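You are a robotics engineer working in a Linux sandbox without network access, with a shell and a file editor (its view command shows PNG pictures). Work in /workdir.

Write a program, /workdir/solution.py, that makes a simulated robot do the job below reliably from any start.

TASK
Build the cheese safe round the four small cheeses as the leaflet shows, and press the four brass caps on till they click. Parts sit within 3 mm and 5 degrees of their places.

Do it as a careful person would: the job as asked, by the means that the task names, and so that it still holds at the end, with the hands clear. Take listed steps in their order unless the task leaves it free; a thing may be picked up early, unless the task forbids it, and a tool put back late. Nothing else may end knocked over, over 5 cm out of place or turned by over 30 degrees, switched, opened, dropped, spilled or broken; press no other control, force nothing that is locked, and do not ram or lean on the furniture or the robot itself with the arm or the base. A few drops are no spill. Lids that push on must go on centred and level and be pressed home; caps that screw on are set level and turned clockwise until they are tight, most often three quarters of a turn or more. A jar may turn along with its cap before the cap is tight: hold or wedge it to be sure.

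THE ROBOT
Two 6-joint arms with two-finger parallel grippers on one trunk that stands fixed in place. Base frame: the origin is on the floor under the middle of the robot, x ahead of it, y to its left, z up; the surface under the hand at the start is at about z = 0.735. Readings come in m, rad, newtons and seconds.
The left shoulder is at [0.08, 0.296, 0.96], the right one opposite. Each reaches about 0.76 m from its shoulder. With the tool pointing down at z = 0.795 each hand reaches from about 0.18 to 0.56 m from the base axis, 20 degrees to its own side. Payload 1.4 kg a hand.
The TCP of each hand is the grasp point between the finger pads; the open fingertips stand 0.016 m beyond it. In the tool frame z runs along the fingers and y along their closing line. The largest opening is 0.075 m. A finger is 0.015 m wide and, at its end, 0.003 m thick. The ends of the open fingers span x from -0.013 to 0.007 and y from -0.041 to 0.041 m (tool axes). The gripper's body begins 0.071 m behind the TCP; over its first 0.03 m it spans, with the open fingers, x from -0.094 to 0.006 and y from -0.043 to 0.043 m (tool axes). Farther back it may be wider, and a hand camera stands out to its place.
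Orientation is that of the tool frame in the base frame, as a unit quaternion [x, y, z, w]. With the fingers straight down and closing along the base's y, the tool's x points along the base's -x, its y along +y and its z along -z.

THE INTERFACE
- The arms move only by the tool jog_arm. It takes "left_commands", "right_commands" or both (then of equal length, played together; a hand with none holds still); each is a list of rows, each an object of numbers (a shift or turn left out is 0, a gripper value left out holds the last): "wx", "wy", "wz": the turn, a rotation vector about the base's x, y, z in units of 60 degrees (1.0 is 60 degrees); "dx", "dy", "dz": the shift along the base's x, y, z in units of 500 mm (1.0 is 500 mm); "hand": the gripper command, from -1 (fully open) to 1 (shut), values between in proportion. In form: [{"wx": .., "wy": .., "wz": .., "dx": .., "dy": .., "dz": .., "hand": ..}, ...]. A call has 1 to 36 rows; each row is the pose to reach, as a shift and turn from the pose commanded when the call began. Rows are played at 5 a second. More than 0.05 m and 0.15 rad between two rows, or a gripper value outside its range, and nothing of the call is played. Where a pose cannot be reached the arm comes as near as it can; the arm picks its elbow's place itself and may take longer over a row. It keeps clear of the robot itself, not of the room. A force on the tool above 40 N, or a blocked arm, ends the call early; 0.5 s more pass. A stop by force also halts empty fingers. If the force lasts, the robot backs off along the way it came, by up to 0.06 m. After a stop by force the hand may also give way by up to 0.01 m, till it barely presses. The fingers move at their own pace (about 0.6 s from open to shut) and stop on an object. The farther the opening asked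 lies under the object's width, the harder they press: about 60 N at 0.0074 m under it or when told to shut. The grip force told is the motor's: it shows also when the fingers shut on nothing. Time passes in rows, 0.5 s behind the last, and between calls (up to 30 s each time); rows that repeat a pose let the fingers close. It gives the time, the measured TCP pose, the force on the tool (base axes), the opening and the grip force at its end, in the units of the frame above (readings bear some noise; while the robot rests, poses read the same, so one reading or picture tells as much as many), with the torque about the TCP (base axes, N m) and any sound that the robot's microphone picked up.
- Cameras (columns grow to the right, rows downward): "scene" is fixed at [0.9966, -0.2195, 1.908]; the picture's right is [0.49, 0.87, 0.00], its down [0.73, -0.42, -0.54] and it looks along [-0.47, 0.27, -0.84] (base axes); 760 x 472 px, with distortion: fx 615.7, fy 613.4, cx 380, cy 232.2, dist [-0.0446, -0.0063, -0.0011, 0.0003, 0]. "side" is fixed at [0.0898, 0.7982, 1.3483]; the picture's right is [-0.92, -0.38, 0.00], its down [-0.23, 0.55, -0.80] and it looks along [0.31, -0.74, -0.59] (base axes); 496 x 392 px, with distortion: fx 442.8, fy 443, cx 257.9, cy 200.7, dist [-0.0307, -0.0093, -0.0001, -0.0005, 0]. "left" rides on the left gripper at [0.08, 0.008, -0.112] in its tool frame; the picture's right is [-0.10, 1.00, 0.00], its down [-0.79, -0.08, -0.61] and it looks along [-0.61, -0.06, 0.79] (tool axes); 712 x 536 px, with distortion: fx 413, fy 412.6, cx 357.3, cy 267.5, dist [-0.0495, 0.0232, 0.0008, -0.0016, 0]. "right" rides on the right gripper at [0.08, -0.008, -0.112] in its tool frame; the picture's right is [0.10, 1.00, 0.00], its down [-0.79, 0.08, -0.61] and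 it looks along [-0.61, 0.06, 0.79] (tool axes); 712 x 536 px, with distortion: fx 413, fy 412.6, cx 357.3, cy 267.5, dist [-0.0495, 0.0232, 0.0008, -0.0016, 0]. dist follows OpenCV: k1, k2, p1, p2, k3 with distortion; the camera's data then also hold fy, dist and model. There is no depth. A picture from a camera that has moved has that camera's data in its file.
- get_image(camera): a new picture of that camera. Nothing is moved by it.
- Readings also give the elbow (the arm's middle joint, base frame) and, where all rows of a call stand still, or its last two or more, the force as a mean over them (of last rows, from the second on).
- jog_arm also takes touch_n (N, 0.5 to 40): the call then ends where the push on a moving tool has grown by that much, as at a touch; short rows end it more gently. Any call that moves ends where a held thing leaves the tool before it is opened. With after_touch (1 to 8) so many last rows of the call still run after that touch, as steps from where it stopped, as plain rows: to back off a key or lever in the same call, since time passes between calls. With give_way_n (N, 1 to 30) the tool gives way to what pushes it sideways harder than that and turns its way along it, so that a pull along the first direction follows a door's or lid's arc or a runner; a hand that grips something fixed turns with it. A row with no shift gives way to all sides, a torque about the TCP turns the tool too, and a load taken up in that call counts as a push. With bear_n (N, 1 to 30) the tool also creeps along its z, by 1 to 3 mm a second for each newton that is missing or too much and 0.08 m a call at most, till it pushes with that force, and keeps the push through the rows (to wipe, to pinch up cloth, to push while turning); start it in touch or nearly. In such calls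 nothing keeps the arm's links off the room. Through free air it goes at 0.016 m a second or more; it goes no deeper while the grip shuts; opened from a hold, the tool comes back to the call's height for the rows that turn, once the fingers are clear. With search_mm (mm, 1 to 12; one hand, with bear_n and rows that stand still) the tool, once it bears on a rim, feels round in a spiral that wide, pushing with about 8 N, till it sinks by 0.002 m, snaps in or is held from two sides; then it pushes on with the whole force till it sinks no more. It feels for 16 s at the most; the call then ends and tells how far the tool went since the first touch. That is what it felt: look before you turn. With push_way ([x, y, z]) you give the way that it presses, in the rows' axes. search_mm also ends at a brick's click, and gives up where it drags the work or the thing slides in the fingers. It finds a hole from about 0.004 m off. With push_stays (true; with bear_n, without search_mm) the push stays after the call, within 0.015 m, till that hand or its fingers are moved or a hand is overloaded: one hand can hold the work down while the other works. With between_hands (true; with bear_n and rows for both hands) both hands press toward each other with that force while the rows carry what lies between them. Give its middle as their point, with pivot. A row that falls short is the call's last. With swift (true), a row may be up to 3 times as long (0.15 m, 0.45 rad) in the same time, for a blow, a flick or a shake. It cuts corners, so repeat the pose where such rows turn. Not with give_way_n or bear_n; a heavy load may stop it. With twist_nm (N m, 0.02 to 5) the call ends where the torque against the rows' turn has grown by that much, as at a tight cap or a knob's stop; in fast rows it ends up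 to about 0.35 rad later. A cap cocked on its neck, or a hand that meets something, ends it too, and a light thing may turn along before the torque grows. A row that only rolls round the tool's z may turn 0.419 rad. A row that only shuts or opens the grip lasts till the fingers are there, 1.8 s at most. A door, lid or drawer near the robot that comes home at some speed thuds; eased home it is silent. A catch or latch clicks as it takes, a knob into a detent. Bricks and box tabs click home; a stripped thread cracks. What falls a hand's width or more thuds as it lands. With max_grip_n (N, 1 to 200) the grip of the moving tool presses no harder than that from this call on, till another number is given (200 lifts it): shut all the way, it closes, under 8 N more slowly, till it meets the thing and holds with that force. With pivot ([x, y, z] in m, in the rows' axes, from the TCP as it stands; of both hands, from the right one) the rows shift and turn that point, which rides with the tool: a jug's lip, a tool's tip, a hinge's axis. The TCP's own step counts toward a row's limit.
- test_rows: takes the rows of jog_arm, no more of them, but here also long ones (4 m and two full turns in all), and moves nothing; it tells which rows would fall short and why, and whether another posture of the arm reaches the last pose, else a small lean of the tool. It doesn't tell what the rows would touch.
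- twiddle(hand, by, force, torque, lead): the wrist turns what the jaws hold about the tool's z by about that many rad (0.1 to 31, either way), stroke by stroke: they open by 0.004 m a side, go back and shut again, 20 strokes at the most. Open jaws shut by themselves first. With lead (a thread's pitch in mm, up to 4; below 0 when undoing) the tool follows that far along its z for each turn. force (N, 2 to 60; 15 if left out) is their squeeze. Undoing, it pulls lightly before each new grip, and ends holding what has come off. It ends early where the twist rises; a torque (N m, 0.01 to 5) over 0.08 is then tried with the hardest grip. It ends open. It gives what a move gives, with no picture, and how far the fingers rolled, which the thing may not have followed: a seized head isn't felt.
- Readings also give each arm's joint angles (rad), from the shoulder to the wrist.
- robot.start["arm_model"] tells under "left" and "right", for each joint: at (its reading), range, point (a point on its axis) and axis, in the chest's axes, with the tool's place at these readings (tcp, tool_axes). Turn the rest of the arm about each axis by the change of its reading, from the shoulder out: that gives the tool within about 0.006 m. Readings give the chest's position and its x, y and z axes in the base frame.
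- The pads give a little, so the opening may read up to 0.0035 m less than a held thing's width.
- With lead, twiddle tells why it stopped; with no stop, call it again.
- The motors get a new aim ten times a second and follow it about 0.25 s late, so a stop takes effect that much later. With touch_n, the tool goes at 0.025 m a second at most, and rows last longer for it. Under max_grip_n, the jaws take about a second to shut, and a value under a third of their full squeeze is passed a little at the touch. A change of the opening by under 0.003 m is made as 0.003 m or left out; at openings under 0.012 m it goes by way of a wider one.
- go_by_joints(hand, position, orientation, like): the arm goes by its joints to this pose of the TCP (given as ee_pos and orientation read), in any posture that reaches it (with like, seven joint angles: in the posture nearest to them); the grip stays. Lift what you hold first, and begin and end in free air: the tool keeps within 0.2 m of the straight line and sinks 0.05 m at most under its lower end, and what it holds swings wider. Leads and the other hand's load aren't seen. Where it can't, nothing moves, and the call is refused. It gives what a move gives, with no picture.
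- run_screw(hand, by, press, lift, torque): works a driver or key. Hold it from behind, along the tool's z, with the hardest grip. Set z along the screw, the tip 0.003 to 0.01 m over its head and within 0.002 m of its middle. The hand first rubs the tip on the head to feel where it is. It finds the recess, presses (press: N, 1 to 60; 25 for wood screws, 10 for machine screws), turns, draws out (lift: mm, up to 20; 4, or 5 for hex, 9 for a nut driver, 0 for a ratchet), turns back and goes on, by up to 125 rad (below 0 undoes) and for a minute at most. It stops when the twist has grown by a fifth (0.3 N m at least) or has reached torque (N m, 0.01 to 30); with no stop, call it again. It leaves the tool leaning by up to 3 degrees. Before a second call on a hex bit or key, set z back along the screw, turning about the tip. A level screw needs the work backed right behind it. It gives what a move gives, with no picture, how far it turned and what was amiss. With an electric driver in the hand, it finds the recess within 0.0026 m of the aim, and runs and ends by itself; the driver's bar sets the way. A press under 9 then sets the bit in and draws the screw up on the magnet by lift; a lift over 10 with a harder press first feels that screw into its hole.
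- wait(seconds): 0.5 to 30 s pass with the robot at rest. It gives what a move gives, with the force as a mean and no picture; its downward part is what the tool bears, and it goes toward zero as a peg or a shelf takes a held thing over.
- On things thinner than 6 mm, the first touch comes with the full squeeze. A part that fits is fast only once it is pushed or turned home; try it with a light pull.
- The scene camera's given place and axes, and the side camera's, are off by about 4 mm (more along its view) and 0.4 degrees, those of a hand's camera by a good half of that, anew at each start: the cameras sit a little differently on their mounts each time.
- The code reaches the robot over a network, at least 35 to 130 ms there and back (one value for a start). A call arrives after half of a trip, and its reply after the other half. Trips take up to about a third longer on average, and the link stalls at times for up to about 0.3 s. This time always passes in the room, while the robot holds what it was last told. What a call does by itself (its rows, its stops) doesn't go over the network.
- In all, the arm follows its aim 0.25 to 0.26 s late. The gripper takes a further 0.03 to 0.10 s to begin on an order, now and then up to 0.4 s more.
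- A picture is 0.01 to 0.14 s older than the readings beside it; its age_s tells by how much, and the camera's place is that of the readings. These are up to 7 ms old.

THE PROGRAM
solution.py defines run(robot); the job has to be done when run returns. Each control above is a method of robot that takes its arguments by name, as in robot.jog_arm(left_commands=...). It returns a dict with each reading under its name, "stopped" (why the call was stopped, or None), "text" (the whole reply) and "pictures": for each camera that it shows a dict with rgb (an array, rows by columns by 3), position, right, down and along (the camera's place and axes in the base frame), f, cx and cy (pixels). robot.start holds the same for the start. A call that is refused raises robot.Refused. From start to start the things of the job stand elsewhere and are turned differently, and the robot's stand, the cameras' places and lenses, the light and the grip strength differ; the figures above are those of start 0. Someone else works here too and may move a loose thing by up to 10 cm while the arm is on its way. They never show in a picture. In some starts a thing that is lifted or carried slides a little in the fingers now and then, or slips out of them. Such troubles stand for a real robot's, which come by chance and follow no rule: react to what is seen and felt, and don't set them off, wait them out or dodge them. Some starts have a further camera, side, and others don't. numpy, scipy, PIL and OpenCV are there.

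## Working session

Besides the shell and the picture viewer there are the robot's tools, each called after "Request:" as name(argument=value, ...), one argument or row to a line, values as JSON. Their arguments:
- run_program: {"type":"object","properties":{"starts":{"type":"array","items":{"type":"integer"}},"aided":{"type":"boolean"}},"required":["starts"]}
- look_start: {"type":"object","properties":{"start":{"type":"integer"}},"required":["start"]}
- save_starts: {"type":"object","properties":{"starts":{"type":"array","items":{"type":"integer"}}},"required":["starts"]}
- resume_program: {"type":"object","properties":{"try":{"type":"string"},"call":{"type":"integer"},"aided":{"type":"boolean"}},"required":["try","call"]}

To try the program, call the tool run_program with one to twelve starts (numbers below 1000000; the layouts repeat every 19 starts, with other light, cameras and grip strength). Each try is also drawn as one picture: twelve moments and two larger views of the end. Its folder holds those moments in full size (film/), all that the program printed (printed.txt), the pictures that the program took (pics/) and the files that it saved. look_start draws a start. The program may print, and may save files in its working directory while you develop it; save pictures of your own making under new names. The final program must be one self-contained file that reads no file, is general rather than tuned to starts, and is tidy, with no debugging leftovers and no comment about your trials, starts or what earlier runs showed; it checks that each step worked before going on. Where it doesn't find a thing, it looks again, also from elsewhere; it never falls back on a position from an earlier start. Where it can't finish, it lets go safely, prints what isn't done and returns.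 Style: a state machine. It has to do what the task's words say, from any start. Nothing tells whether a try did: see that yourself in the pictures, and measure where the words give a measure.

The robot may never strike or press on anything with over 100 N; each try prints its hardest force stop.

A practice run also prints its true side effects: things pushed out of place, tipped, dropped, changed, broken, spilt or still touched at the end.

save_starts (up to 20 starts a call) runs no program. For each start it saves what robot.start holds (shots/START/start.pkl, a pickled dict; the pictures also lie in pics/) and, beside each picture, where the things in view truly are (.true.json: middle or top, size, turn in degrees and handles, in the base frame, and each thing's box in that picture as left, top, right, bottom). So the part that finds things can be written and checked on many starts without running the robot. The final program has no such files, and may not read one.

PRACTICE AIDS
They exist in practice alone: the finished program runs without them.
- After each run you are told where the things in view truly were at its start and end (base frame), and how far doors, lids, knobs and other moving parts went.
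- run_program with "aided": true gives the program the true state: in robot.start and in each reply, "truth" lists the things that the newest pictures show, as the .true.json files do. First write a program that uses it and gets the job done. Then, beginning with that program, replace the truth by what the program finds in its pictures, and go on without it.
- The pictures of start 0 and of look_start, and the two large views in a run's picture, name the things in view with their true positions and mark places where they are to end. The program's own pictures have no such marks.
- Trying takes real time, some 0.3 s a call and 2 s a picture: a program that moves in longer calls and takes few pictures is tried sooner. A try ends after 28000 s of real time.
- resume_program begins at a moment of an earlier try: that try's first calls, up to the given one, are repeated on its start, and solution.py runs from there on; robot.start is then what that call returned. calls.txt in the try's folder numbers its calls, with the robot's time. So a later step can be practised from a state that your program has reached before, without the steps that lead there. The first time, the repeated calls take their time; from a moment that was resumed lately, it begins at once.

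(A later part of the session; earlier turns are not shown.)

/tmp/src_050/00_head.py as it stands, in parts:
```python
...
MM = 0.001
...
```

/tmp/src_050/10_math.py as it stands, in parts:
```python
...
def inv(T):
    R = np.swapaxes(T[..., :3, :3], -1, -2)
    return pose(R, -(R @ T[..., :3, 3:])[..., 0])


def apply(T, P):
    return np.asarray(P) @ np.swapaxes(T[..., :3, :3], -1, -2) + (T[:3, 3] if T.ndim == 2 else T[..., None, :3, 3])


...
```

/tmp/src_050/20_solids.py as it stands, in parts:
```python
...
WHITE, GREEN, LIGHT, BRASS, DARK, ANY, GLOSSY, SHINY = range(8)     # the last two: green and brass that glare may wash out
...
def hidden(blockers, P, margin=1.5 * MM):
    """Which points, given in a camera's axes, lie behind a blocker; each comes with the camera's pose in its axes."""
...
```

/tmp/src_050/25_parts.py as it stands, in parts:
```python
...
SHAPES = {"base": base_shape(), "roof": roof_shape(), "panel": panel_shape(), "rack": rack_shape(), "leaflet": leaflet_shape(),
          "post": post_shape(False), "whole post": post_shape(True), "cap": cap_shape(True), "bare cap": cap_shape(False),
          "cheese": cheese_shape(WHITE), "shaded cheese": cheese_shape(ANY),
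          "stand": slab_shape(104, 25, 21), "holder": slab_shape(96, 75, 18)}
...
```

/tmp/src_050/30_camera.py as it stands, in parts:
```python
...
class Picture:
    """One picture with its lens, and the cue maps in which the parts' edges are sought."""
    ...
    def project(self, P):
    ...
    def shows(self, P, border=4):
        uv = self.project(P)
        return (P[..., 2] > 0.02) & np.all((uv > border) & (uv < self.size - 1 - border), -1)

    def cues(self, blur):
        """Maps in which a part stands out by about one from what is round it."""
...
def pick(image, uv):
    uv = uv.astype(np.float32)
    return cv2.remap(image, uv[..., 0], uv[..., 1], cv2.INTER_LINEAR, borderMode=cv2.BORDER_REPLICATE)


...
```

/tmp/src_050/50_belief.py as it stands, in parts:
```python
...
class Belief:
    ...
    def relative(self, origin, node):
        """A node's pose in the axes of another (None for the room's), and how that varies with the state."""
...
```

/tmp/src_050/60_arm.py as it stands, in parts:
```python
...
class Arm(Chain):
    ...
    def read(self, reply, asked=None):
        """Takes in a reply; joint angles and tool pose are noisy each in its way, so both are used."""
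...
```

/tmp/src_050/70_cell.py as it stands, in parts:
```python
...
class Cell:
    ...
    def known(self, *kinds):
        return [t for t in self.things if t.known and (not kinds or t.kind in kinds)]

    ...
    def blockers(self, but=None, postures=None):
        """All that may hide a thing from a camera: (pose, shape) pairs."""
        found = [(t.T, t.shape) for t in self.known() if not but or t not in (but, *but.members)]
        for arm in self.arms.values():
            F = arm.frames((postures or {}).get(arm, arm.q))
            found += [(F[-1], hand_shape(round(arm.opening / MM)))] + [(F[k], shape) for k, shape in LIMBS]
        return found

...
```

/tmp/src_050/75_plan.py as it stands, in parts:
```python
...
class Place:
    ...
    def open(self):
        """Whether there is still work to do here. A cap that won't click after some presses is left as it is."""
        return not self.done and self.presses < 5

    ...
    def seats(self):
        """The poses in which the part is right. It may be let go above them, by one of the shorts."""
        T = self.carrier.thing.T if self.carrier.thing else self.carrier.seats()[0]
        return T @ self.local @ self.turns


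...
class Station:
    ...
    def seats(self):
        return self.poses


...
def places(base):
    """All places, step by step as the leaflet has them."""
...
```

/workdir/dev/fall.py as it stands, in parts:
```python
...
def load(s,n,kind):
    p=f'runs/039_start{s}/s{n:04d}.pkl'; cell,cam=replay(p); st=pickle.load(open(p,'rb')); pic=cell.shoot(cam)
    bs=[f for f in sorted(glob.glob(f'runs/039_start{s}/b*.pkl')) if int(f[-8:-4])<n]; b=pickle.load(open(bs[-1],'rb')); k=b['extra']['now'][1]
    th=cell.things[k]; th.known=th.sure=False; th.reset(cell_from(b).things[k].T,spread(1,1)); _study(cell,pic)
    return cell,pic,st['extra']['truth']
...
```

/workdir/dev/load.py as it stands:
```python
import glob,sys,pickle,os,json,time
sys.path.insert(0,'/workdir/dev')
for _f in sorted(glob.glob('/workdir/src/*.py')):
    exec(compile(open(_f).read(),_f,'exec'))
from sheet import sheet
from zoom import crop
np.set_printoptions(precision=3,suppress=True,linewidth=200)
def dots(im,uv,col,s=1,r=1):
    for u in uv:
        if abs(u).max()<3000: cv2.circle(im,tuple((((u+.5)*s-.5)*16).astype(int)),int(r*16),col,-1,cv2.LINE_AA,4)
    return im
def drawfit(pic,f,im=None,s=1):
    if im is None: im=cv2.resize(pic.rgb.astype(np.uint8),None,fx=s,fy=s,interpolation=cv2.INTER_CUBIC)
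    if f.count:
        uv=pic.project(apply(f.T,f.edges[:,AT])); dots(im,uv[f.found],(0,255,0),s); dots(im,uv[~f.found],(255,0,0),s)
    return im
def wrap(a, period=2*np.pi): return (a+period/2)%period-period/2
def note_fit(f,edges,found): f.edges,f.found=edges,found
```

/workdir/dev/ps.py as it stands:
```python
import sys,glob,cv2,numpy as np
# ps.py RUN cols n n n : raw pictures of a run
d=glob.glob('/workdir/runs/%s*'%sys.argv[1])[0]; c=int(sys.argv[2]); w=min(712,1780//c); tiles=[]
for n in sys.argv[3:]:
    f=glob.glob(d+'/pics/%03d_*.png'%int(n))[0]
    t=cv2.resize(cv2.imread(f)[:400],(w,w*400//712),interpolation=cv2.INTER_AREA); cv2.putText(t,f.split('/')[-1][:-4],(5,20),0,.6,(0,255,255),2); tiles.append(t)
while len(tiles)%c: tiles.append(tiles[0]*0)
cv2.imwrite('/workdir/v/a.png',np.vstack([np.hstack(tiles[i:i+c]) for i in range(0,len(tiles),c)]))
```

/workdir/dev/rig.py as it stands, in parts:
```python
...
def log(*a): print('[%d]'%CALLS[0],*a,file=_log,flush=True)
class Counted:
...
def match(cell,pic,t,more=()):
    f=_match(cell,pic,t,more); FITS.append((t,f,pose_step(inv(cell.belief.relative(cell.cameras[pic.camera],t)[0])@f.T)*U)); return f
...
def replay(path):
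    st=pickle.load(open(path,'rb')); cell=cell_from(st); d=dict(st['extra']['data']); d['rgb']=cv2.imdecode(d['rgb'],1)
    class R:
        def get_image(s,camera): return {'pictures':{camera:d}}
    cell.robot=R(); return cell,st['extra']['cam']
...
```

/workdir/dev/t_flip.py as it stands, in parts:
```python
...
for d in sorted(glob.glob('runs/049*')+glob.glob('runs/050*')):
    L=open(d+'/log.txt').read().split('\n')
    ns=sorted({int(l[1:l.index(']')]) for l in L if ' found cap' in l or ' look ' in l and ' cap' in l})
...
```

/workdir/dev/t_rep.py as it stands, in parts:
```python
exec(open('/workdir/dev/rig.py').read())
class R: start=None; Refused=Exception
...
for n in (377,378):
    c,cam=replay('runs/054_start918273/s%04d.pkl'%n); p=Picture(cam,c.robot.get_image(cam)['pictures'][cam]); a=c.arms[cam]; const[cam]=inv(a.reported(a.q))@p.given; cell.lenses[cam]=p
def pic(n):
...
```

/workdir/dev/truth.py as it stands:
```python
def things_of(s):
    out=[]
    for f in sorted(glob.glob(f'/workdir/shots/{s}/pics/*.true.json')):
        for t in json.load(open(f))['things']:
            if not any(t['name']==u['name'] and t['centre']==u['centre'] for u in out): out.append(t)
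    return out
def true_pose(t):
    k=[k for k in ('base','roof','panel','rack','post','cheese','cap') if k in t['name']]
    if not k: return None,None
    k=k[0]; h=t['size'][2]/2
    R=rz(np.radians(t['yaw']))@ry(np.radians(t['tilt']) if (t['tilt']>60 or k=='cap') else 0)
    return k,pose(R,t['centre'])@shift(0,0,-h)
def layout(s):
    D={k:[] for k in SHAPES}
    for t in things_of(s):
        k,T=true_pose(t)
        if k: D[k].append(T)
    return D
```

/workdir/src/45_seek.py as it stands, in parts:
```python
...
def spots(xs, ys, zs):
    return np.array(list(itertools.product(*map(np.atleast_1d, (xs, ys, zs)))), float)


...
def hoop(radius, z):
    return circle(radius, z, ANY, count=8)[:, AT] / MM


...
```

View /workdir/v/a.png

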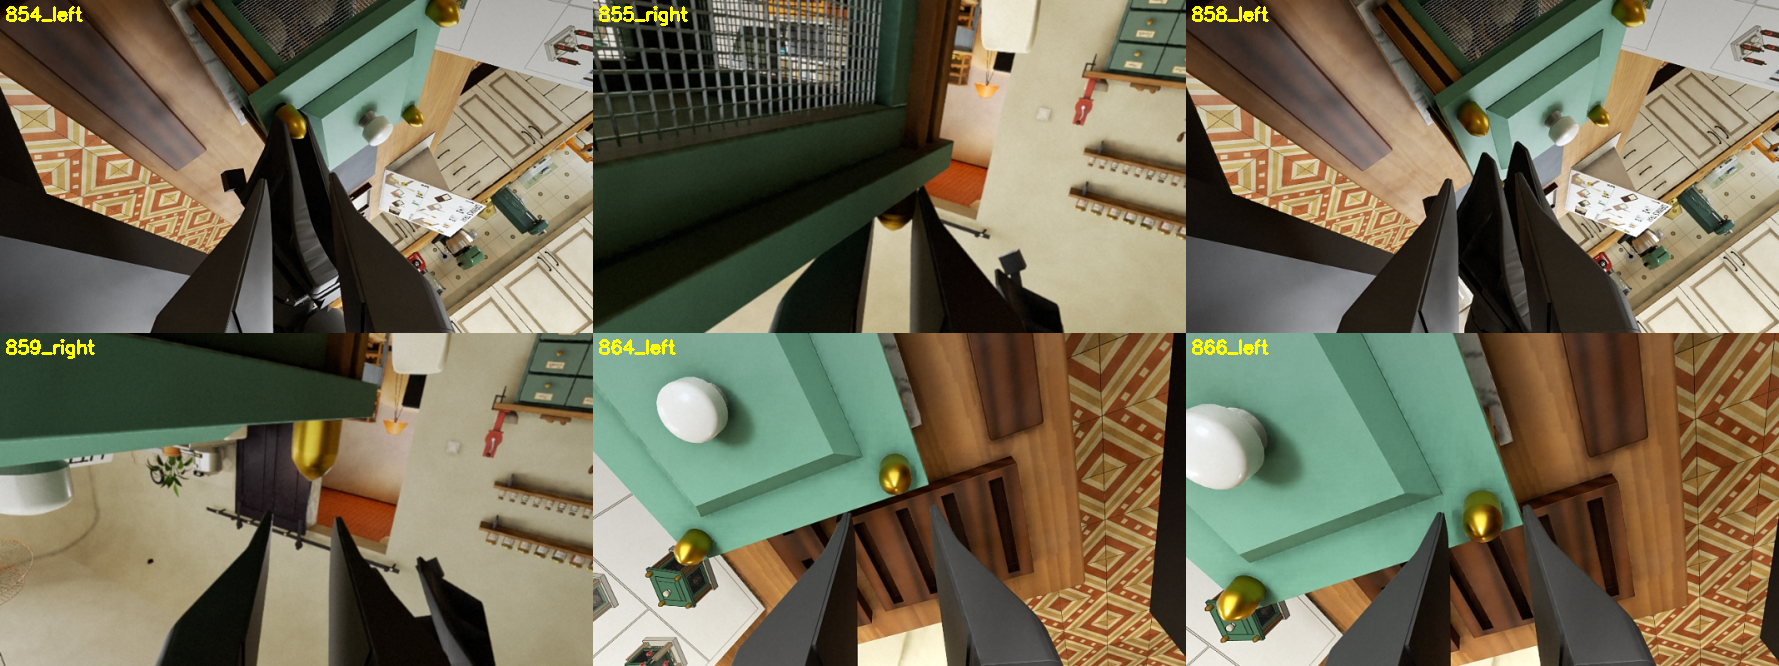

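```bash
cd /workdir; ls runs/053_start918273/pics/*.png | sed 's/.*\///' | tr '\n' ' ' | cut -c1-2400; echo; sed -n 165,250p runs/053_start918273/calls.txt | cut -c1-150
```

```text
000_left.png 000_right.png 000_scene.png 000_side.png 007_scene.png 008_side.png 010_left.png 013_right.png 015_left.png 018_left.png 021_left.png 026_left.png 028_left.png 035_left.png 039_left.png 045_left.png 048_left.png 055_right.png 057_right.png 062_right.png 065_right.png 069_left.png 070_right.png 081_left.png 082_right.png 086_left.png 087_right.png 090_right.png 096_left.png 098_left.png 1004_left.png 1005_right.png 1010_left.png 1011_right.png 1017_left.png 1018_right.png 1023_left.png 1024_right.png 1030_left.png 1031_right.png 1036_left.png 1037_right.png 103_left.png 1042_left.png 1043_right.png 1048_left.png 1049_right.png 1054_left.png 1055_right.png 105_left.png 1061_right.png 1065_left.png 1066_right.png 1068_left.png 1069_right.png 1075_left.png 1076_right.png 1081_left.png 1082_right.png 1087_left.png 1088_right.png 1093_left.png 1094_right.png 1099_left.png 109_right.png 1100_right.png 1107_left.png 1108_right.png 110_left.png 1113_left.png 1114_right.png 1119_left.png 1120_right.png 1126_left.png 1127_right.png 1132_left.png 1133_right.png 1139_right.png 1142_left.png 1143_right.png 1146_left.png 1147_right.png 1153_left.png 1154_right.png 1159_left.png 115_right.png 1160_right.png 1165_left.png 1166_right.png 116_left.png 1171_left.png 1172_right.png 1177_left.png 1178_right.png 1185_left.png 1186_right.png 1191_left.png 1192_right.png 1197_left.png 1198_right.png 1203_left.png 1204_right.png 1209_left.png 1210_right.png 1216_left.png 1217_right.png 121_right.png 1220_left.png 1221_right.png 1223_right.png 1225_left.png 1229_right.png 122_left.png 1231_right.png 1237_right.png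 1239_right.png 1243_left.png 1244_right.png 1250_left.png 1251_right.png 1256_left.png 1257_right.png 125_right.png 1262_left.png 1263_right.png 1268_left.png 1269_right.png 126_left.png 1274_left.png 1275_right.png 1281_left.png 1282_right.png 1287_left.png 1288_right.png 1293_left.png 1294_right.png 1299_left.png 1300_right.png 1305_left.png 1306_right.png 130_left.png 1313_right.png 1316_left.png 1317_right.png 1323_left.png 1324_right.png 1329_left.png 132_left.png 1330_right.png 1335_left.png 1336_right.png 1341_left.png 1342_right.png 1347_left.png 1348_right.png 1354_left.png 1355_right.png 1360_left.png 1361_right.png 1366_left.png 1367_right.png 1372_left.png 1373_right.png 1378_left.png 1379_right.png 137_left.png 1386_right.png 1390_left.png 1391_righ

165 331.4 s jog_arm
166 334.1 s jog_arm
167 336.3 s jog_arm
168 336.4 s get_image
169 341.4 s jog_arm
170 350.7 s jog_arm
171 351.5 s go_by_joints
172 353.1 s jog_arm
173 354.5 s jog_arm
174 354.6 s get_image
175 354.7 s get_image
176 363.1 s jog_arm
177 365.7 s jog_arm
178 365.8 s get_image
179 371.1 s jog_arm
180 371.2 s get_image
181 376.3 s jog_arm
182 379.0 s jog_arm
183 386.9 s jog_arm
184 388.1 s jog_arm
185 388.2 s get_image
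186 390.1 s jog_arm
187 390.2 s get_image
188 392.6 s jog_arm
189 394.8 s jog_arm
190 397.0 s jog_arm
191 402.2 s jog_arm
192 403.8 s jog_arm
193 405.4 s jog_arm
194 407.2 s jog_arm
195 409.4 s jog_arm
196 409.5 s get_image
197 411.2 s jog_arm
198 411.3 s get_image
199 413.6 s jog_arm
200 415.8 s jog_arm
201 418.5 s jog_arm
202 420.5 s jog_arm
203 420.6 s get_image
204 423.2 s jog_arm
205 424.0 s go_by_joints
206 425.4 s jog_arm
207 427.0 s jog_arm
208 427.1 s get_image
209 427.2 s get_image
210 429.2 s jog_arm
211 436.1 s jog_arm
212 436.2 s get_image
213 438.1 s jog_arm
214 438.2 s get_image
215 440.5 s jog_arm
216 442.7 s jog_arm
217 444.9 s jog_arm
218 446.3 s jog_arm
219 448.3 s jog_arm
220 448.4 s get_image
221 452.2 s jog_arm
222 452.3 s get_image
223 453.6 s jog_arm
224 458.6 s jog_arm
225 458.7 s get_image
226 458.9 s get_image
227 464.1 s jog_arm
228 464.2 s get_image
229 464.4 s get_image
230 466.1 s jog_arm
231 468.3 s jog_arm
232 470.5 s jog_arm
233 473.1 s jog_arm
234 477.2 s jog_arm
235 479.4 s jog_arm
236 483.0 s jog_arm
237 485.4 s jog_arm
238 485.5 s get_image
239 485.8 s get_image
240 487.1 s jog_arm
241 488.6 s jog_arm
242 488.7 s get_image
243 489.0 s get_image
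244 490.7 s jog_arm
245 496.0 s jog_arm
246 496.1 s get_image
247 498.0 s jog_arm
248 498.1 s get_image
249 500.4 s jog_arm
250 501.8 s jog_arm
```

```bash
cd /workdir; for d in runs/*; do n=$(ls $d | grep -c '^s[0-9]*.pkl'); [ $n -gt 100 ] && echo -n "$(basename $d):$n "; done; df -h /workdir | tail -1; nproc
```

```text
022_start0:216 022_start1:114 022_start10:147 023_start0:224 023_start1:234 023_start10:254 023_start2:238 026_start22:290 026_start23:412 026_start24:246 026_start25:375 026_start27:289 026_start30:279 026_start32:339 026_start34:245 026_start35:266 026_start36:211 035_start38:252 035_start39:261 035_start40:158 035_start41:294 035_start45:364 035_start46:207 035_start47:267 035_start48:295 035_start55:320 035_start56:247 038_start59:309 038_start60:281 038_start64:400 038_start65:323 038_start66:279 038_start69:288 038_start71:557 038_start74:287 038_start75:474 049_start114:245 049_start115:274 049_start118:266 049_start119:250 049_start120:253 049_start125:269 049_start127:288 049_start129:295 049_start130:246 050_start135:258 050_start136:268 050_start140:284 050_start141:290 050_start142:273 050_start143:273 050_start145:259 050_start147:263 050_start150:256 054_start918273:319 /dev/vda        252G   45G   37G  56% /
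2
```

```bash
cd /workdir; ls runs/053_start918273/pics/*.png | sed 's/.*\///;s/_.*//' | sort -n | awk '$1>185 && $1<256' | tr '\n' ' '; python3 dev/ps.py 053_start918273 4 $(ls runs/053_start918273/pics/*.png | sed 's/.*\///;s/_.*//' | sort -n | awk '$1>196 && $1<250' | sed 's/^0*//' | tr '\n' ' ')
```

```text
188 189 193 195 202 209 210 213 215 221 223 233 235 241 246 247 250 252 
```

View /workdir/v/a.png

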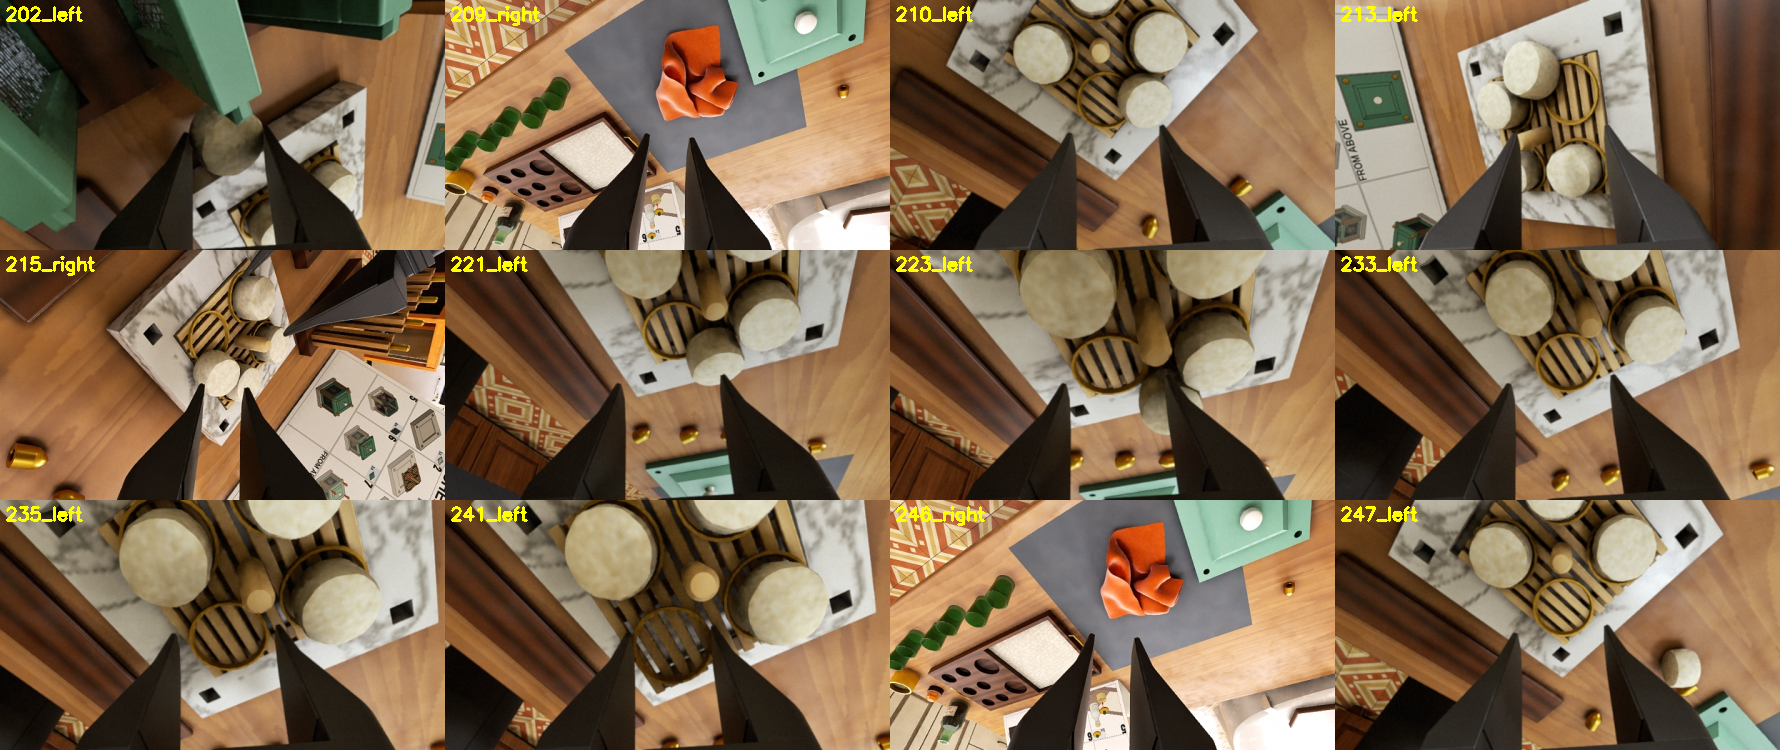

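```bash
cd /workdir; cat src/75_plan.py | sed -n 1,140p; cat src/50_belief.py
```

```text
# ---------------------------------------------------------------- the places in the safe

ENTRIES = {"rack": RECESS, "cheese": 3, "post": SHOULDER, "panel": POST_TOP - SHOULDER, "roof": 23, "cap": 11}


class Place:
    """Where one part belongs: a pose on a thing that is there before it."""

    fall = 0.016            # a fall this deep counts as much as a tight grip

    def __init__(self, kind, carrier, at, turn=0.0):
        self.kind, self.carrier, self.thing, self.done, self.presses = kind, carrier, None, False, 0
        self.local = pose(rz(turn), np.array(at) * MM)
        self.turns = about_z({"panel": 2, "cheese": 24, "cap": 24}.get(kind, 4))
        self.entry = ENTRIES[kind] * MM             # how high above its seat it first meets the safe
        self.proud = 0.006 * (kind == "cap")        # how high it may stand until it is pressed on
        self.shorts = np.array({"panel": (0, 8, 16, 24, 32, 48), "cap": (0, 5)}.get(kind, (0,))) * MM
        self.near = 0.034 if kind == "panel" else 0.014                 # how high above its entry it is clear of the safe
        self.slack = {"panel": 0.056, "cap": 0.010}.get(kind, 0.004)    # from how high it goes down by itself

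    @property
    def open(self):
        """Whether there is still work to do here. A cap that won't click after some presses is left as it is."""
        return not self.done and self.presses < 5

    def holds(self, thing):
        """Whether a part is in this place or over it, if only askew."""
        return np.linalg.norm((thing.T - self.seats()[0])[:2, 3]) < 0.025

    def suits(self, offset):
        """Whether a part that is off the seat by this much sits in it."""
        level = np.linalg.norm(offset[3:5]) < {"cheese": 4.5, "cap": 12}.get(self.kind, 2.2) * DEG
        return level and np.linalg.norm(offset[:2]) < 2.8 * MM and offset[2] < self.proud + 2.2 * MM

    def fill(self, thing, seat):
        self.thing, thing.home, self.done, base = thing, True, self.kind != "cap", self.carrier.thing
        if self.kind in ("post", "panel"):
            thing.reset(inv(base.T) @ seat, spread(0.3, 0.3), base)
            base.carry(base.members + [thing])

    def empty(self):
        self.carrier.thing.carry([t for t in self.carrier.thing.members if t is not self.thing])
        self.thing.home, self.thing, self.done = False, None, False

    def seats(self):
        """The poses in which the part is right. It may be let go above them, by one of the shorts."""
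        T = self.carrier.thing.T if self.carrier.thing else self.carrier.seats()[0]
        return T @ self.local @ self.turns


class Slot(Place):
    """Where a post or a panel stood at first, and can be put back."""

    def __init__(self, row, local):
        super().__init__(ROWS[row.kind][0], SimpleNamespace(thing=row), local[:3, 3] / MM, heading(local[:3, 0]))
        self.entry, self.shorts, self.near, self.slack = row.shape.high[2] - local[2, 3], np.zeros(1), 0.014, 0.005

    def fill(self, thing, seat):
        thing.reset(inv(self.carrier.thing.T) @ seat, spread(0.7, 0.6), self.carrier.thing)


def free_slots(cell, thing):
    slots = [Slot(row, local) for row in cell.known(*ROWS) for local in ROWS[row.kind][1] if ROWS[row.kind][0] == thing.kind]
    others = [t for t in cell.known(thing.kind) if t is not thing]
    return [slot for slot in slots if all(apart(slot.seats()[0], t.T)[0] > 0.03 for t in others)]


class Station:
    """Free spots on the table, where a part is put down to be taken anew."""

    entry, shorts, fall = 0.0, np.array([1, 4, 7]) * MM, 0.003

    def __init__(self, poses):
        self.poses = poses

    def seats(self):
        return self.poses


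def yard(base, *things):
    """Spots on the bare table: under and between things that lie on it, and from them to the base."""
    feet = np.vstack([base.middle] + [apply(t.T, (t.shape.high - 0.015) * np.c_[CORNERS, np.zeros(4)]) for t in things])
    sides, grid = ConvexHull(feet[:, :2]).equations, spots(np.arange(0.24, 0.7, 0.02), np.arange(-0.5, 0.5, 0.02), TABLE)
    return grid[(grid[:, :2] @ sides[:, :2].T + sides[:, 2]).max(1) < 0]


def places(base):
    """All places, step by step as the leaflet has them."""
    ground = SimpleNamespace(thing=base)
    rack = Place("rack", ground, (0, 0, BASE_TOP - RECESS))
    cheeses = [Place("cheese", rack, (*RING * c, DECK)) for c in CORNERS]
    posts = [Place("post", ground, (*SOCKET * c, BASE_TOP - SHOULDER)) for c in CORNERS]
    panels = [Place("panel", ground, (*SOCKET * (CORNERS[k - 1] + CORNERS[k]) / 2, BASE_TOP), (k + 1) * np.pi / 2)
              for k in range(4)]
    eaves = BASE_TOP - SHOULDER + POST_TOP
    roof = Place("roof", ground, (0, 0, eaves))
    caps = [Place("cap", ground, (*SOCKET * c, eaves + PLATE + 1)) for c in CORNERS]
    return [[rack], cheeses, posts, panels, [roof], caps]


# ---------------------------------------------------------------- choosing a hand and a grip
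# A grip is the tool's pose in the axes of a part. Its hold is that pose once the jaws have squared the part.

HOVER, STROKE = 0.028, 0.045


class Handling:
    """How one kind of part is gripped; lengths come in mm."""

    def __init__(self, width, force, spare, lift, choices):
        self.width, self.force = width * MM, force
        self.wide, self.ajar = (width + 2 * spare) * MM, (width + 9) * MM       # the opening before and after the hold
        self.lift = lift * MM                                                   # straight up from where it stood
        self.grips, self.holds, self.costs = map(np.array, zip(*choices))


def upright_grips(turns, spots, tilts):
    for turn, (x, z, cost), tilt in itertools.product(about_z(turns), spots, tilts):
        grip = turn @ tool_pose((x * MM, 0, z * MM), 0, tilt * DEG)
        yield grip, grip, cost + (tilt / 45) ** 2


def lying_cap_grips(yaws):
    """Across the cap or end to end, with the fingertips just off the table. The jaws may be askew to it, and banked."""
    tips = hand_balls(34)[hand_balls(34)[:, 2] > 0]
    for yaw, bank, tilt in itertools.product(yaws, (-12, 0, 12), range(-40, 66, 5)):
        square = 90 * round(yaw / 90)
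        T = pose(rx(bank * DEG) @ ry(-tilt * DEG) @ DOWN, (0, 0, 0.009)) @ shift(0, 0, -0.009)
        low = placed(T, tips)
        T = moved(T, UP * max(0, 0.002 - (low[:, 2] - low[:, 3]).min()))
        held = T @ shift(0, apply(inv(T), (0, 0, 0.009))[1], 0)
        frames = [inv(LYING["cap"]) @ pose(rz(a * DEG), (0.001 if square % 180 else -0.002, 0, 0)) for a in (yaw, square)]
        if square % 180 == 0 or bank == 0 and abs(yaw - square) <= 10:
            cost = (tilt / 60) ** 2 + (bank / 18) ** 2 + abs(yaw - square) / 20 + square % 180 / 90
            yield frames[0] @ T, frames[1] @ held, cost


def lying_cheese_grips(tilts):


# ---------------------------------------------------------------- where things are, and how surely

class Belief:
    """One Kalman filter over the arms' errors, the cameras' errors and the poses of all things."""

    def __init__(self):
        self.cov, self.nodes = np.zeros((0, 0)), []

    def add(self, node, cov):
        node.block = slice(len(self.cov), len(self.cov) + len(cov))
        self.cov = np.pad(self.cov, (0, len(cov)))
        self.cov[node.block, node.block] = cov
        self.nodes.append(node)

    def relative(self, origin, node):
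        """A node's pose in the axes of another (None for the room's), and how that varies with the state."""
        T, J = node.locate()
        if origin is None:
            return T, J
        A, K = origin.locate()
        T = inv(A) @ T
        return T, J - adjoint(inv(T)) @ K

    def doubt(self, origin, node, slips=()):
        """The covariance of a relative pose; larger by some (node, covariance) slips, if these are supposed."""
        J = self.relative(origin, node)[1]
        return J @ self.cov @ J.T + sum(J[:, other.give] @ cov @ J[:, other.give].T for other, cov in slips)

    def learn(self, origin, node, information, evidence):
        """Takes in a measurement of a node's pose, given as a change from what relative() tells."""
        T, J = self.relative(origin, node)
        shared = self.cov @ J.T
        prior = J @ shared
        mix = np.linalg.inv(np.eye(6) + information @ prior)
        wanted = T @ step_pose(prior @ mix @ evidence)
        self.correct(shared @ mix @ evidence)
        rest = pose_step(inv(self.relative(origin, node)[0]) @ wanted)
        self.correct(shared @ mix @ information @ rest)
        self.cov -= shared @ mix @ information @ shared.T
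        self.cov = (self.cov + self.cov.T) / 2

    def correct(self, change):
        for node in self.nodes:
            node.correct(change[node.block])

    def rewrite(self, block, J, noise):
        """Replaces some states by J times the old state, plus noise."""
        rows = J @ self.cov
        own = rows @ J.T + noise
        self.cov[block], self.cov[:, block] = rows, rows.T
        self.cov[block, block] = own


class Node:
    """A part of the filter's state. Its last six entries are those that may give way at any time."""

    @property
    def give(self):
        return slice(self.block.stop - 6, self.block.stop)

    def loosen(self, cov):
        self.belief.cov[self.give, self.give] += cov


class Frame(Node):
    """A pose that rides on a parent, or stands in the room."""

    def __init__(self, belief, T, cov, parent=None):
        self.belief, self.local, self.parent = belief, T, parent
        belief.add(self, cov)

    @property
    def T(self):
        return self.local if self.parent is None else self.parent.T @ self.local

    def locate(self):
        T, J = (np.eye(4), np.zeros((6, len(self.belief.cov)))) if self.parent is None else self.parent.locate()
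        J = adjoint(inv(self.local)) @ J
        J[:, self.block] += np.eye(6)
        return T @ self.local, J

    def correct(self, change):
        self.local = self.local @ step_pose(change)

    def reset(self, T, cov, parent=None):
        self.local, self.parent = T, parent
        self.belief.rewrite(self.block, np.zeros((6, len(self.belief.cov))), cov)

    def hand_to(self, parent):
        """From now on it rides on another parent."""
        self.local, J = self.belief.relative(parent, self)
        self.parent = parent
        self.belief.rewrite(self.block, J, 0)


# ---------------------------------------------------------------- an arm's chain
# Joints: swing, shoulder, elbow, wrist pitch, wrist yaw and roll, all zero with the arm straight up.

UPPER_ARM, FOREARM, WRIST, BEND = 0.264, 0.25225, 0.074, 0.2402
WRIST_TO_TCP = shift(0.044, 0, 0.16635)
JOINT_AXES = (2, 1, 1, 1, 0, 2)
LOWEST = np.array([-2.5, -1.5359, 0.0349, -1.5359, -1.5359, -2.0595])
HIGHEST = np.array([2.5, 2.0595, 3.0543, 1.5359, 1.5359, 2.0595])
WEIGHTS = ((1, 0.13, 1.2), (2, 0.12, 1.0), (3, 0.04, 0.45), (4, 0.03, 0.4), (5, 0.08, 0.6))   # link, reach, kg


class Chain(Node):
    """An arm's links: as its motors report them, and as they truly lie, which is learnt from pictures."""

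    LINKS, SAG, PLAY, SLOP = slice(0, 36), slice(36, 40), 40, slice(41, 47)
    SLOP_SIZE = np.array([0.1, 0.07, 0.08, 0.12, 0.1, 0.1]) * DEG

    def __init__(self, belief, side, q):
        self.belief, self.q, self.slack = belief, q, 0.0
        self.root = np.array([0.06, 0.3 if side == "left" else -0.3, 0.96])
        self.drawn = [shift(*self.root), shift(0.02, 0, 0), pose(ry(-BEND), (0, 0, UPPER_ARM)),
                      pose(ry(BEND), (0, 0, FOREARM)), shift(0, 0, WRIST), np.eye(4)]
        self.errors = np.zeros(47)
        self.errors[self.SAG], self.errors[self.PLAY] = np.array([0.03, 0.03, 0.4, 0.4]) * DEG, 0.15 * DEG
        links = np.repeat([(7 * MM, 0.7 * DEG)] + [(0.7 * MM, 0.08 * DEG)] * 5, 3, 1)
        links[np.arange(6), 3 + np.array(JOINT_AXES)] = np.array([1.5, 1.5, 1.5, 2.5, 2.5, 3]) * DEG
        belief.add(self, np.diag(np.r_[links.ravel(), np.array([0.06, 0.08, 0.25, 0.3, 0.05]) * DEG, self.SLOP_SIZE] ** 2))
        self.correct(0)

    def correct(self, change):
        self.errors += change
        self.built = [D @ step_pose(e) for D, e in zip(self.drawn, self.errors[self.LINKS].reshape(6, 6))]

    def wobble(self, times):
        """A slip of the joints, so many times their usual slop."""
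        return self, np.diag((times * self.SLOP_SIZE) ** 2)

    @staticmethod
    def unfold(links, q):
        frames = [np.eye(4)]
        for j, link in enumerate(links):
            frames.append(frames[-1] @ link @ pose(turn_about(JOINT_AXES[j], q[..., j])))
        return frames[1:] + [frames[-1] @ WRIST_TO_TCP]

    def reported(self, q):
        """The tool's pose as the robot reads and takes it."""
        return self.unfold(self.drawn, q)[-1]

    def strain(self, q):
        """The torques that the arm's weight puts on shoulder, elbow and wrist."""
        F = self.unfold(self.drawn, q)
        moments = [(k, kg * 9.81, F[k][..., :3, 3] + reach * F[k][..., :3, 2]) for k, reach, kg in WEIGHTS]
        return np.stack([sum(w * (np.cross(UP, p - F[j][..., :3, 3]) * F[j][..., :3, JOINT_AXES[j]]).sum(-1)
                             for k, w, p in moments if k >= j) for j in range(1, 5)], -1)

    def frames(self, q):
        """Where the links and, last, the tool truly lie at these joint readings."""
        true = q + self.errors[self.SLOP]
        true[..., 0] += self.slack * self.errors[self.PLAY]
        true[..., 1:5] += self.errors[self.SAG] * self.strain(q)
        return self.unfold(self.built, true)

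    @property
    def T(self):
        return self.frames(self.q)[-1]

    def locate(self):
        F = self.frames(self.q)
        back, own = inv(F[-1]), np.zeros((6, len(self.errors)))
        for j in range(6):
            own[:, 6 * j:6 * j + 6] = adjoint(back @ (F[j - 1] if j else np.eye(4)) @ self.built[j])
        joints = own[:, np.arange(6) * 6 + 3 + JOINT_AXES]
        own[:, self.SAG] = joints[:, 1:5] * self.strain(self.q)
        own[:, self.PLAY], own[:, self.SLOP] = joints[:, 0] * self.slack, joints
        J = np.zeros((6, len(self.belief.cov)))
        J[:, self.block] = own
        return F[-1], J

    def advance(self, q, asked=None):
        """The joints now read q, after being asked along some postures. What was learnt about their slop fades.
        The swing joint has play: the arm trails its motor, from -1 to 1 times that play."""
        asked = q[None] if asked is None else asked
        way = np.maximum(np.abs(asked - self.q).max(0) - 0.3 * DEG, np.abs(q - self.q))
        keep = np.exp(-(way + 0.3 * way.max()) / (np.array([1, 12, 12, 12, 12, 5]) * DEG))
        J = np.zeros((6, len(self.belief.cov)))
        J[:, self.give] = np.diag(keep)
        self.belief.rewrite(self.give, J, np.diag(self.SLOP_SIZE ** 2 * (1 - keep ** 2)))
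        self.errors[self.SLOP] *= keep
        friction, swing = min(abs(asked[-1, 0] - q[0]), 0.4 * DEG), self.q[0]
        for aim, lag in [(a, friction + 0.02 * DEG) for a in asked[:, 0]] + [(q[0], 0.08 * DEG)]:
            step = np.clip(swing, aim - lag, aim + lag) - swing
            swing, self.slack = swing + step, np.clip(self.slack - step / max(self.errors[self.PLAY], 0.05 * DEG), -1, 1)
        self.q = q

    def joints_for_reported(self, T):
        """Joint readings for reported tool poses; out of reach, those of the stretched arm."""
        W = (T @ inv(WRIST_TO_TCP))[..., :3, 3] - self.root
        swing = heading(W)
        M = rz(-swing) @ T[..., :3, :3]
        yaw, pitch = -np.arcsin(np.clip(M[..., 1, 2], -1, 1)), np.arctan2(M[..., 0, 2], M[..., 2, 2]) % (2 * np.pi)
        N = rx(-yaw) @ ry(-pitch) @ M
        out, up = np.hypot(W[..., 0], W[..., 1]) - 0.02 - WRIST * np.sin(pitch), W[..., 2] - WRIST * np.cos(pitch)
        fold = np.arccos(np.clip((out ** 2 + up ** 2 - UPPER_ARM ** 2 - FOREARM ** 2) / (2 * UPPER_ARM * FOREARM), -1, 1))
        shoulder = np.arctan2(out, up) - np.arctan2(FOREARM * np.sin(fold), UPPER_ARM + FOREARM * np.cos(fold))
        return np.stack([swing, shoulder, fold + BEND, pitch - shoulder - fold - BEND, yaw, heading(N[..., 0])], -1)

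    def joints_for(self, T, rounds=4):
        """Joint readings that truly bring the tool to T, and how many rad are to spare (below 0: out of reach)."""
        q = self.joints_for_reported(T)
        for _ in range(rounds):
            q = self.joints_for_reported(T @ inv(self.frames(q)[-1]) @ self.reported(q))
        return q, self.spare(q)

    @staticmethod
    def spare(q):
        limits = np.minimum(q - LOWEST, HIGHEST - q).min(-1)
        return np.minimum(np.minimum(limits, q[..., 2] - BEND - 0.15), 1.35 - np.abs(q[..., 4]))
```

```bash
cd /workdir; cat > dev/t_smooth.py <<'EOF'
exec(open('/workdir/dev/rig.py').read())
import re
def grain(picture,T,pct):
    P=apply(T,SHAPES['cheese'].middle)+spots(*[np.arange(-12,13,3)*MM]*2,0).reshape(9,9,3)
    L=pick(picture.cues(0)[LIGHT],picture.project(P))*0.25
    return [np.percentile(np.hypot(*np.gradient(L)),p) for p in pct]
out=[]
for run in sorted(glob.glob('runs/049_*')+glob.glob('runs/050_*')+glob.glob('runs/054_*')+glob.glob('runs/038_*')):
    for l in open(run+'/log.txt'):
        m=re.match(r'\[(\d+)\] look (\w+)',l)
        if not m: continue
        C=re.findall(r'(!?)cheese(\d) n(\d+) s([\d.]+)',l)
        if not C: continue
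        f=run+'/s%04d.pkl'%int(m[1])
        if not os.path.exists(f): continue
        cell,cam=replay(f); p=Picture(cam,cell.robot.get_image(cam)['pictures'][cam])
        t=[t for t in cell.things if t.kind=='cheese'][int(C[-1][1])]
        if not t.known: continue
        T=cell.belief.relative(cell.cameras[cam],t)[0]
        out.append(('cheese',run,int(m[1]),C[-1][0]!='!',bool(t.hand),np.linalg.norm(T[:3,3]),*grain(p,T,(30,50,70))))
        base=cell.known('base')[0]
        if any(u.kind=='rack' for u in base.members):
            for pl in places(base)[1]:
                S=pl.seats()[0]; T=inv(cell.cameras[cam].T)@S
                if any(np.linalg.norm(u.middle-apply(S,(0,0,.013)))<.03 for u in cell.known('cheese')): continue
                P=apply(T,hoop(12,5)*MM)
                if p.shows(P).all() and not hidden([(inv(U_)@cell.cameras[cam].T,s) for U_,s in cell.blockers(base)],P).any():
                    out.append(('ring',run,int(m[1]),0,0,np.linalg.norm(T[:3,3]),*grain(p,T,(30,50,70))))
pickle.dump(out,open('/tmp/smooth.pkl','wb'))
for k,sel in (('free',lambda o:o[0]=='cheese' and o[3] and not o[4]),('held',lambda o:o[0]=='cheese' and o[3] and o[4]),('ring',lambda o:o[0]=='ring')):
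    A=np.array([o[6:] for o in out if sel(o)]); print(k,len(A)); print(np.round(np.percentile(A,(0,1,5,25,50,75,95,99,100),axis=0).T*100,1))
EOF
time python3 dev/t_smooth.py
```

```text
free 446
[[ 0.1  1.2  1.6  2.9  3.9  5.   7.   9.3 11.8]
 [ 0.1  1.6  2.3  4.3  5.6  7.2 10.8 13.9 16.4]
 [ 0.2  2.1  3.2  6.   8.2 10.8 15.4 19.9 33.5]]
held 925
[[ 0.1  1.6  2.6  4.3  5.8  7.1 10.  11.8 13.8]
 [ 0.1  2.8  4.   7.   8.8 11.  15.1 18.4 22.9]
 [ 0.2  4.   5.7 10.5 13.5 17.9 28.4 35.3 41.9]]
ring 0Traceback (most recent call last):
  File "/workdir/dev/t_smooth.py", line 31, in <module>
    A=np.array([o[6:] for o in out if sel(o)]); print(k,len(A)); print(np.round(np.percentile(A,(0,1,5,25,50,75,95,99,100),axis=0).T*100,1))
                                                                                ~~~~~~~~~~~~~^^^^^^^^^^^^^^^^^^^^^^^^^^^^^^^^^^^^^
    return _quantile_unchecked(
        a, q, axis, out, overwrite_input, method, keepdims, weights)
    return _ureduce(a,
                    func=_quantile_ureduce_func,
    ...<5 lines>...
                    overwrite_input=overwrite_input,
                    method=method)
    r = func(a, **kwargs)
    result = _quantile(arr,
                       quantiles=q,
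    ...<2 lines>...
                       out=out,
                       weights=wgt)
    slices_having_nans = np.isnan(arr[-1, ...])
                                  ~~~^^^^^^^^^
IndexError: index -1 is out of bounds for axis 0 with size 0

real	0m42.218s
user	0m36.147s
sys	0m2.246s
```

```bash
cd /workdir; cat > dev/t_smooth.py <<'EOF'
exec(open('/workdir/dev/rig.py').read())
import re
def patch(picture,T):
    P=apply(T,SHAPES['cheese'].middle)+spots(*[np.arange(-18,18.1,1.0)*MM]*2,0).reshape(37,37,3)
    return pick(picture.rgb,picture.project(P))
out=[]
for run in sorted(glob.glob('runs/049_*')+glob.glob('runs/050_*')+glob.glob('runs/054_*')+glob.glob('runs/038_*')):
    for l in open(run+'/log.txt'):
        m=re.match(r'\[(\d+)\] look (\w+)',l)
        if not m: continue
        C=re.findall(r'(!?)cheese(\d) n(\d+) s([\d.]+)',l)
        if not C: continue
        f=run+'/s%04d.pkl'%int(m[1])
        if not os.path.exists(f): continue
        cell,cam=replay(f); p=Picture(cam,cell.robot.get_image(cam)['pictures'][cam])
        t=[t for t in cell.things if t.kind=='cheese'][int(C[-1][1])]
        if not t.known: continue
        T=cell.belief.relative(cell.cameras[cam],t)[0]
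        out.append(('cheese',run,int(m[1]),C[-1][0]!='!',bool(t.hand),np.linalg.norm(T[:3,3]),patch(p,T)))
        base=cell.known('base')[0]
        if cell.known('rack')[0].home:
            PL=places(base); PL[0][0].thing=cell.known('rack')[0]
            for pl in PL[1]:
                S=pl.seats()[0]; T=inv(cell.cameras[cam].T)@S
                if any(np.linalg.norm(u.middle-apply(S,(0,0,.013)))<.03 for u in cell.known('cheese')): continue
                P=apply(T,hoop(8,13)*MM)
                if p.shows(P,20).all() and not hidden([(inv(U_)@cell.cameras[cam].T,s) for U_,s in cell.blockers(base)],P).any():
                    out.append(('ring',run,int(m[1]),0,0,np.linalg.norm(T[:3,3]),patch(p,T)))
pickle.dump(out,open('/tmp/smooth.pkl','wb'))
EOF
time python3 dev/t_smooth.py
cat > /tmp/sm2.py <<'EOF'
import pickle,numpy as np,cv2
out=pickle.load(open('/tmp/smooth.pkl','rb'))
def stat(p):
    L=np.log(p.mean(-1)+12)[6:-6,6:-6]
    d=np.maximum(np.abs(L[3:,3:]-L[:-3,3:]),np.abs(L[3:,3:]-L[3:,:-3]))
    return [np.percentile(d,q) for q in (30,50,70)]
rows=[]
for k,sel in (('free',lambda o:o[0]=='cheese' and o[3] and not o[4]),('held',lambda o:o[0]=='cheese' and o[3] and o[4]),('ring',lambda o:o[0]=='ring')):
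    O=[o for o in out if sel(o)]; A=np.array([stat(o[6]) for o in O]); print(k,len(A)); print(np.round(np.percentile(A,(0,1,5,25,50,75,95,99,100),axis=0).T*100,1))
    order=np.argsort(A[:,1]*(1 if k=='ring' else -1))
    for sub in (order[:16],order[::len(order)//16][:16]):
        rows.append(np.hstack([cv2.resize(O[i][6].astype(np.uint8),(100,100)) for i in sub]))
cv2.imwrite('/workdir/v/a.png',np.vstack(rows)[:,:,::-1])
EOF
python3 /tmp/sm2.py
```

```text
free 446
[[ 0.1  1.4  1.8  3.1  3.9  4.9  6.2  7.7  9.1]
 [ 0.2  1.9  2.5  4.4  5.6  7.1  9.4 11.3 14.5]
 [ 0.3  2.6  3.6  6.1  7.9 10.1 14.5 17.1 44.4]]
held 925
[[ 0.2  1.4  2.5  4.6  5.8  7.   9.3 11.1 13.8]
 [ 0.2  2.3  3.8  7.1  8.8 10.6 15.7 20.5 28.2]
 [ 0.4  3.9  5.4 10.2 13.  16.5 29.7 50.3 61.7]]
ring 860
[[  1.1   4.9  10.2  19.   30.   41.9  92.2 108.7 118.9]
 [  4.2  16.7  23.9  46.6  64.2  92.1 127.7 142.4 151.7]
 [ 23.7  27.1  45.2  74.7 103.3 139.3 177.5 196.2 208. ]]
real	1m0.114s
user	0m58.567s
sys	0m1.476s
```

View /workdir/v/a.png

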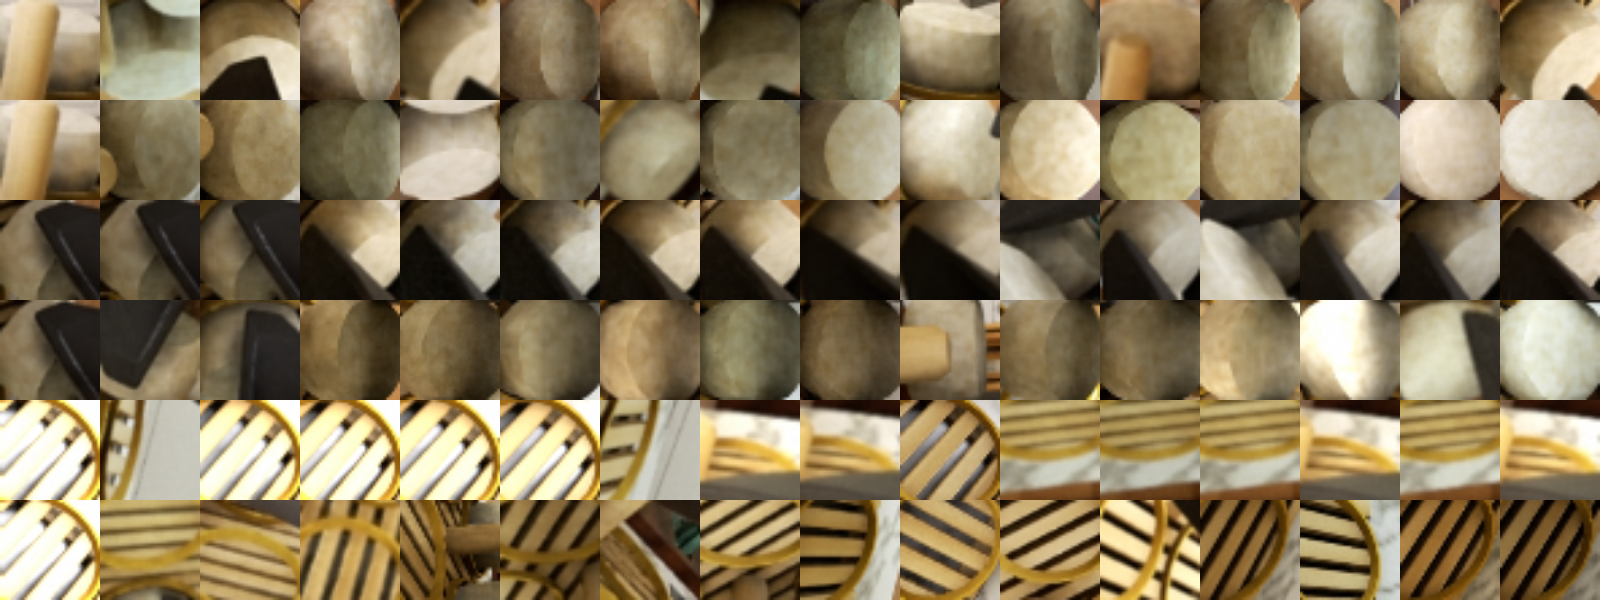

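```bash
cd /workdir; ls runs/053_start918273/pics/*.png | sed 's/.*\///;s/.png//' | sort -n | awk -F_ '$1>370 && $1<520' | tr '\n' ' '; python3 dev/ps.py 053_start918273 4 $(ls runs/053_start918273/pics/*.png | sed 's/.*\///;s/_.*//' | sort -n | awk '$1>388 && $1<440' | head -16| sed 's/^0*//' | tr '\n' ' ')
```

```text
371_right 372_left 375_right 376_left 380_right 382_right 385_right 389_right 391_right 397_right 399_right 402_left 403_right 405_left 406_right 413_left 414_right 419_left 420_right 425_left 426_right 431_left 432_right 438_left 439_right 445_right 448_left 449_right 451_left 452_right 458_left 459_right 465_left 466_right 471_left 472_right 477_left 478_right 483_left 484_right 491_left 492_right 497_left 498_right 503_left 504_right 509_left 510_right 515_left 516_right 
```

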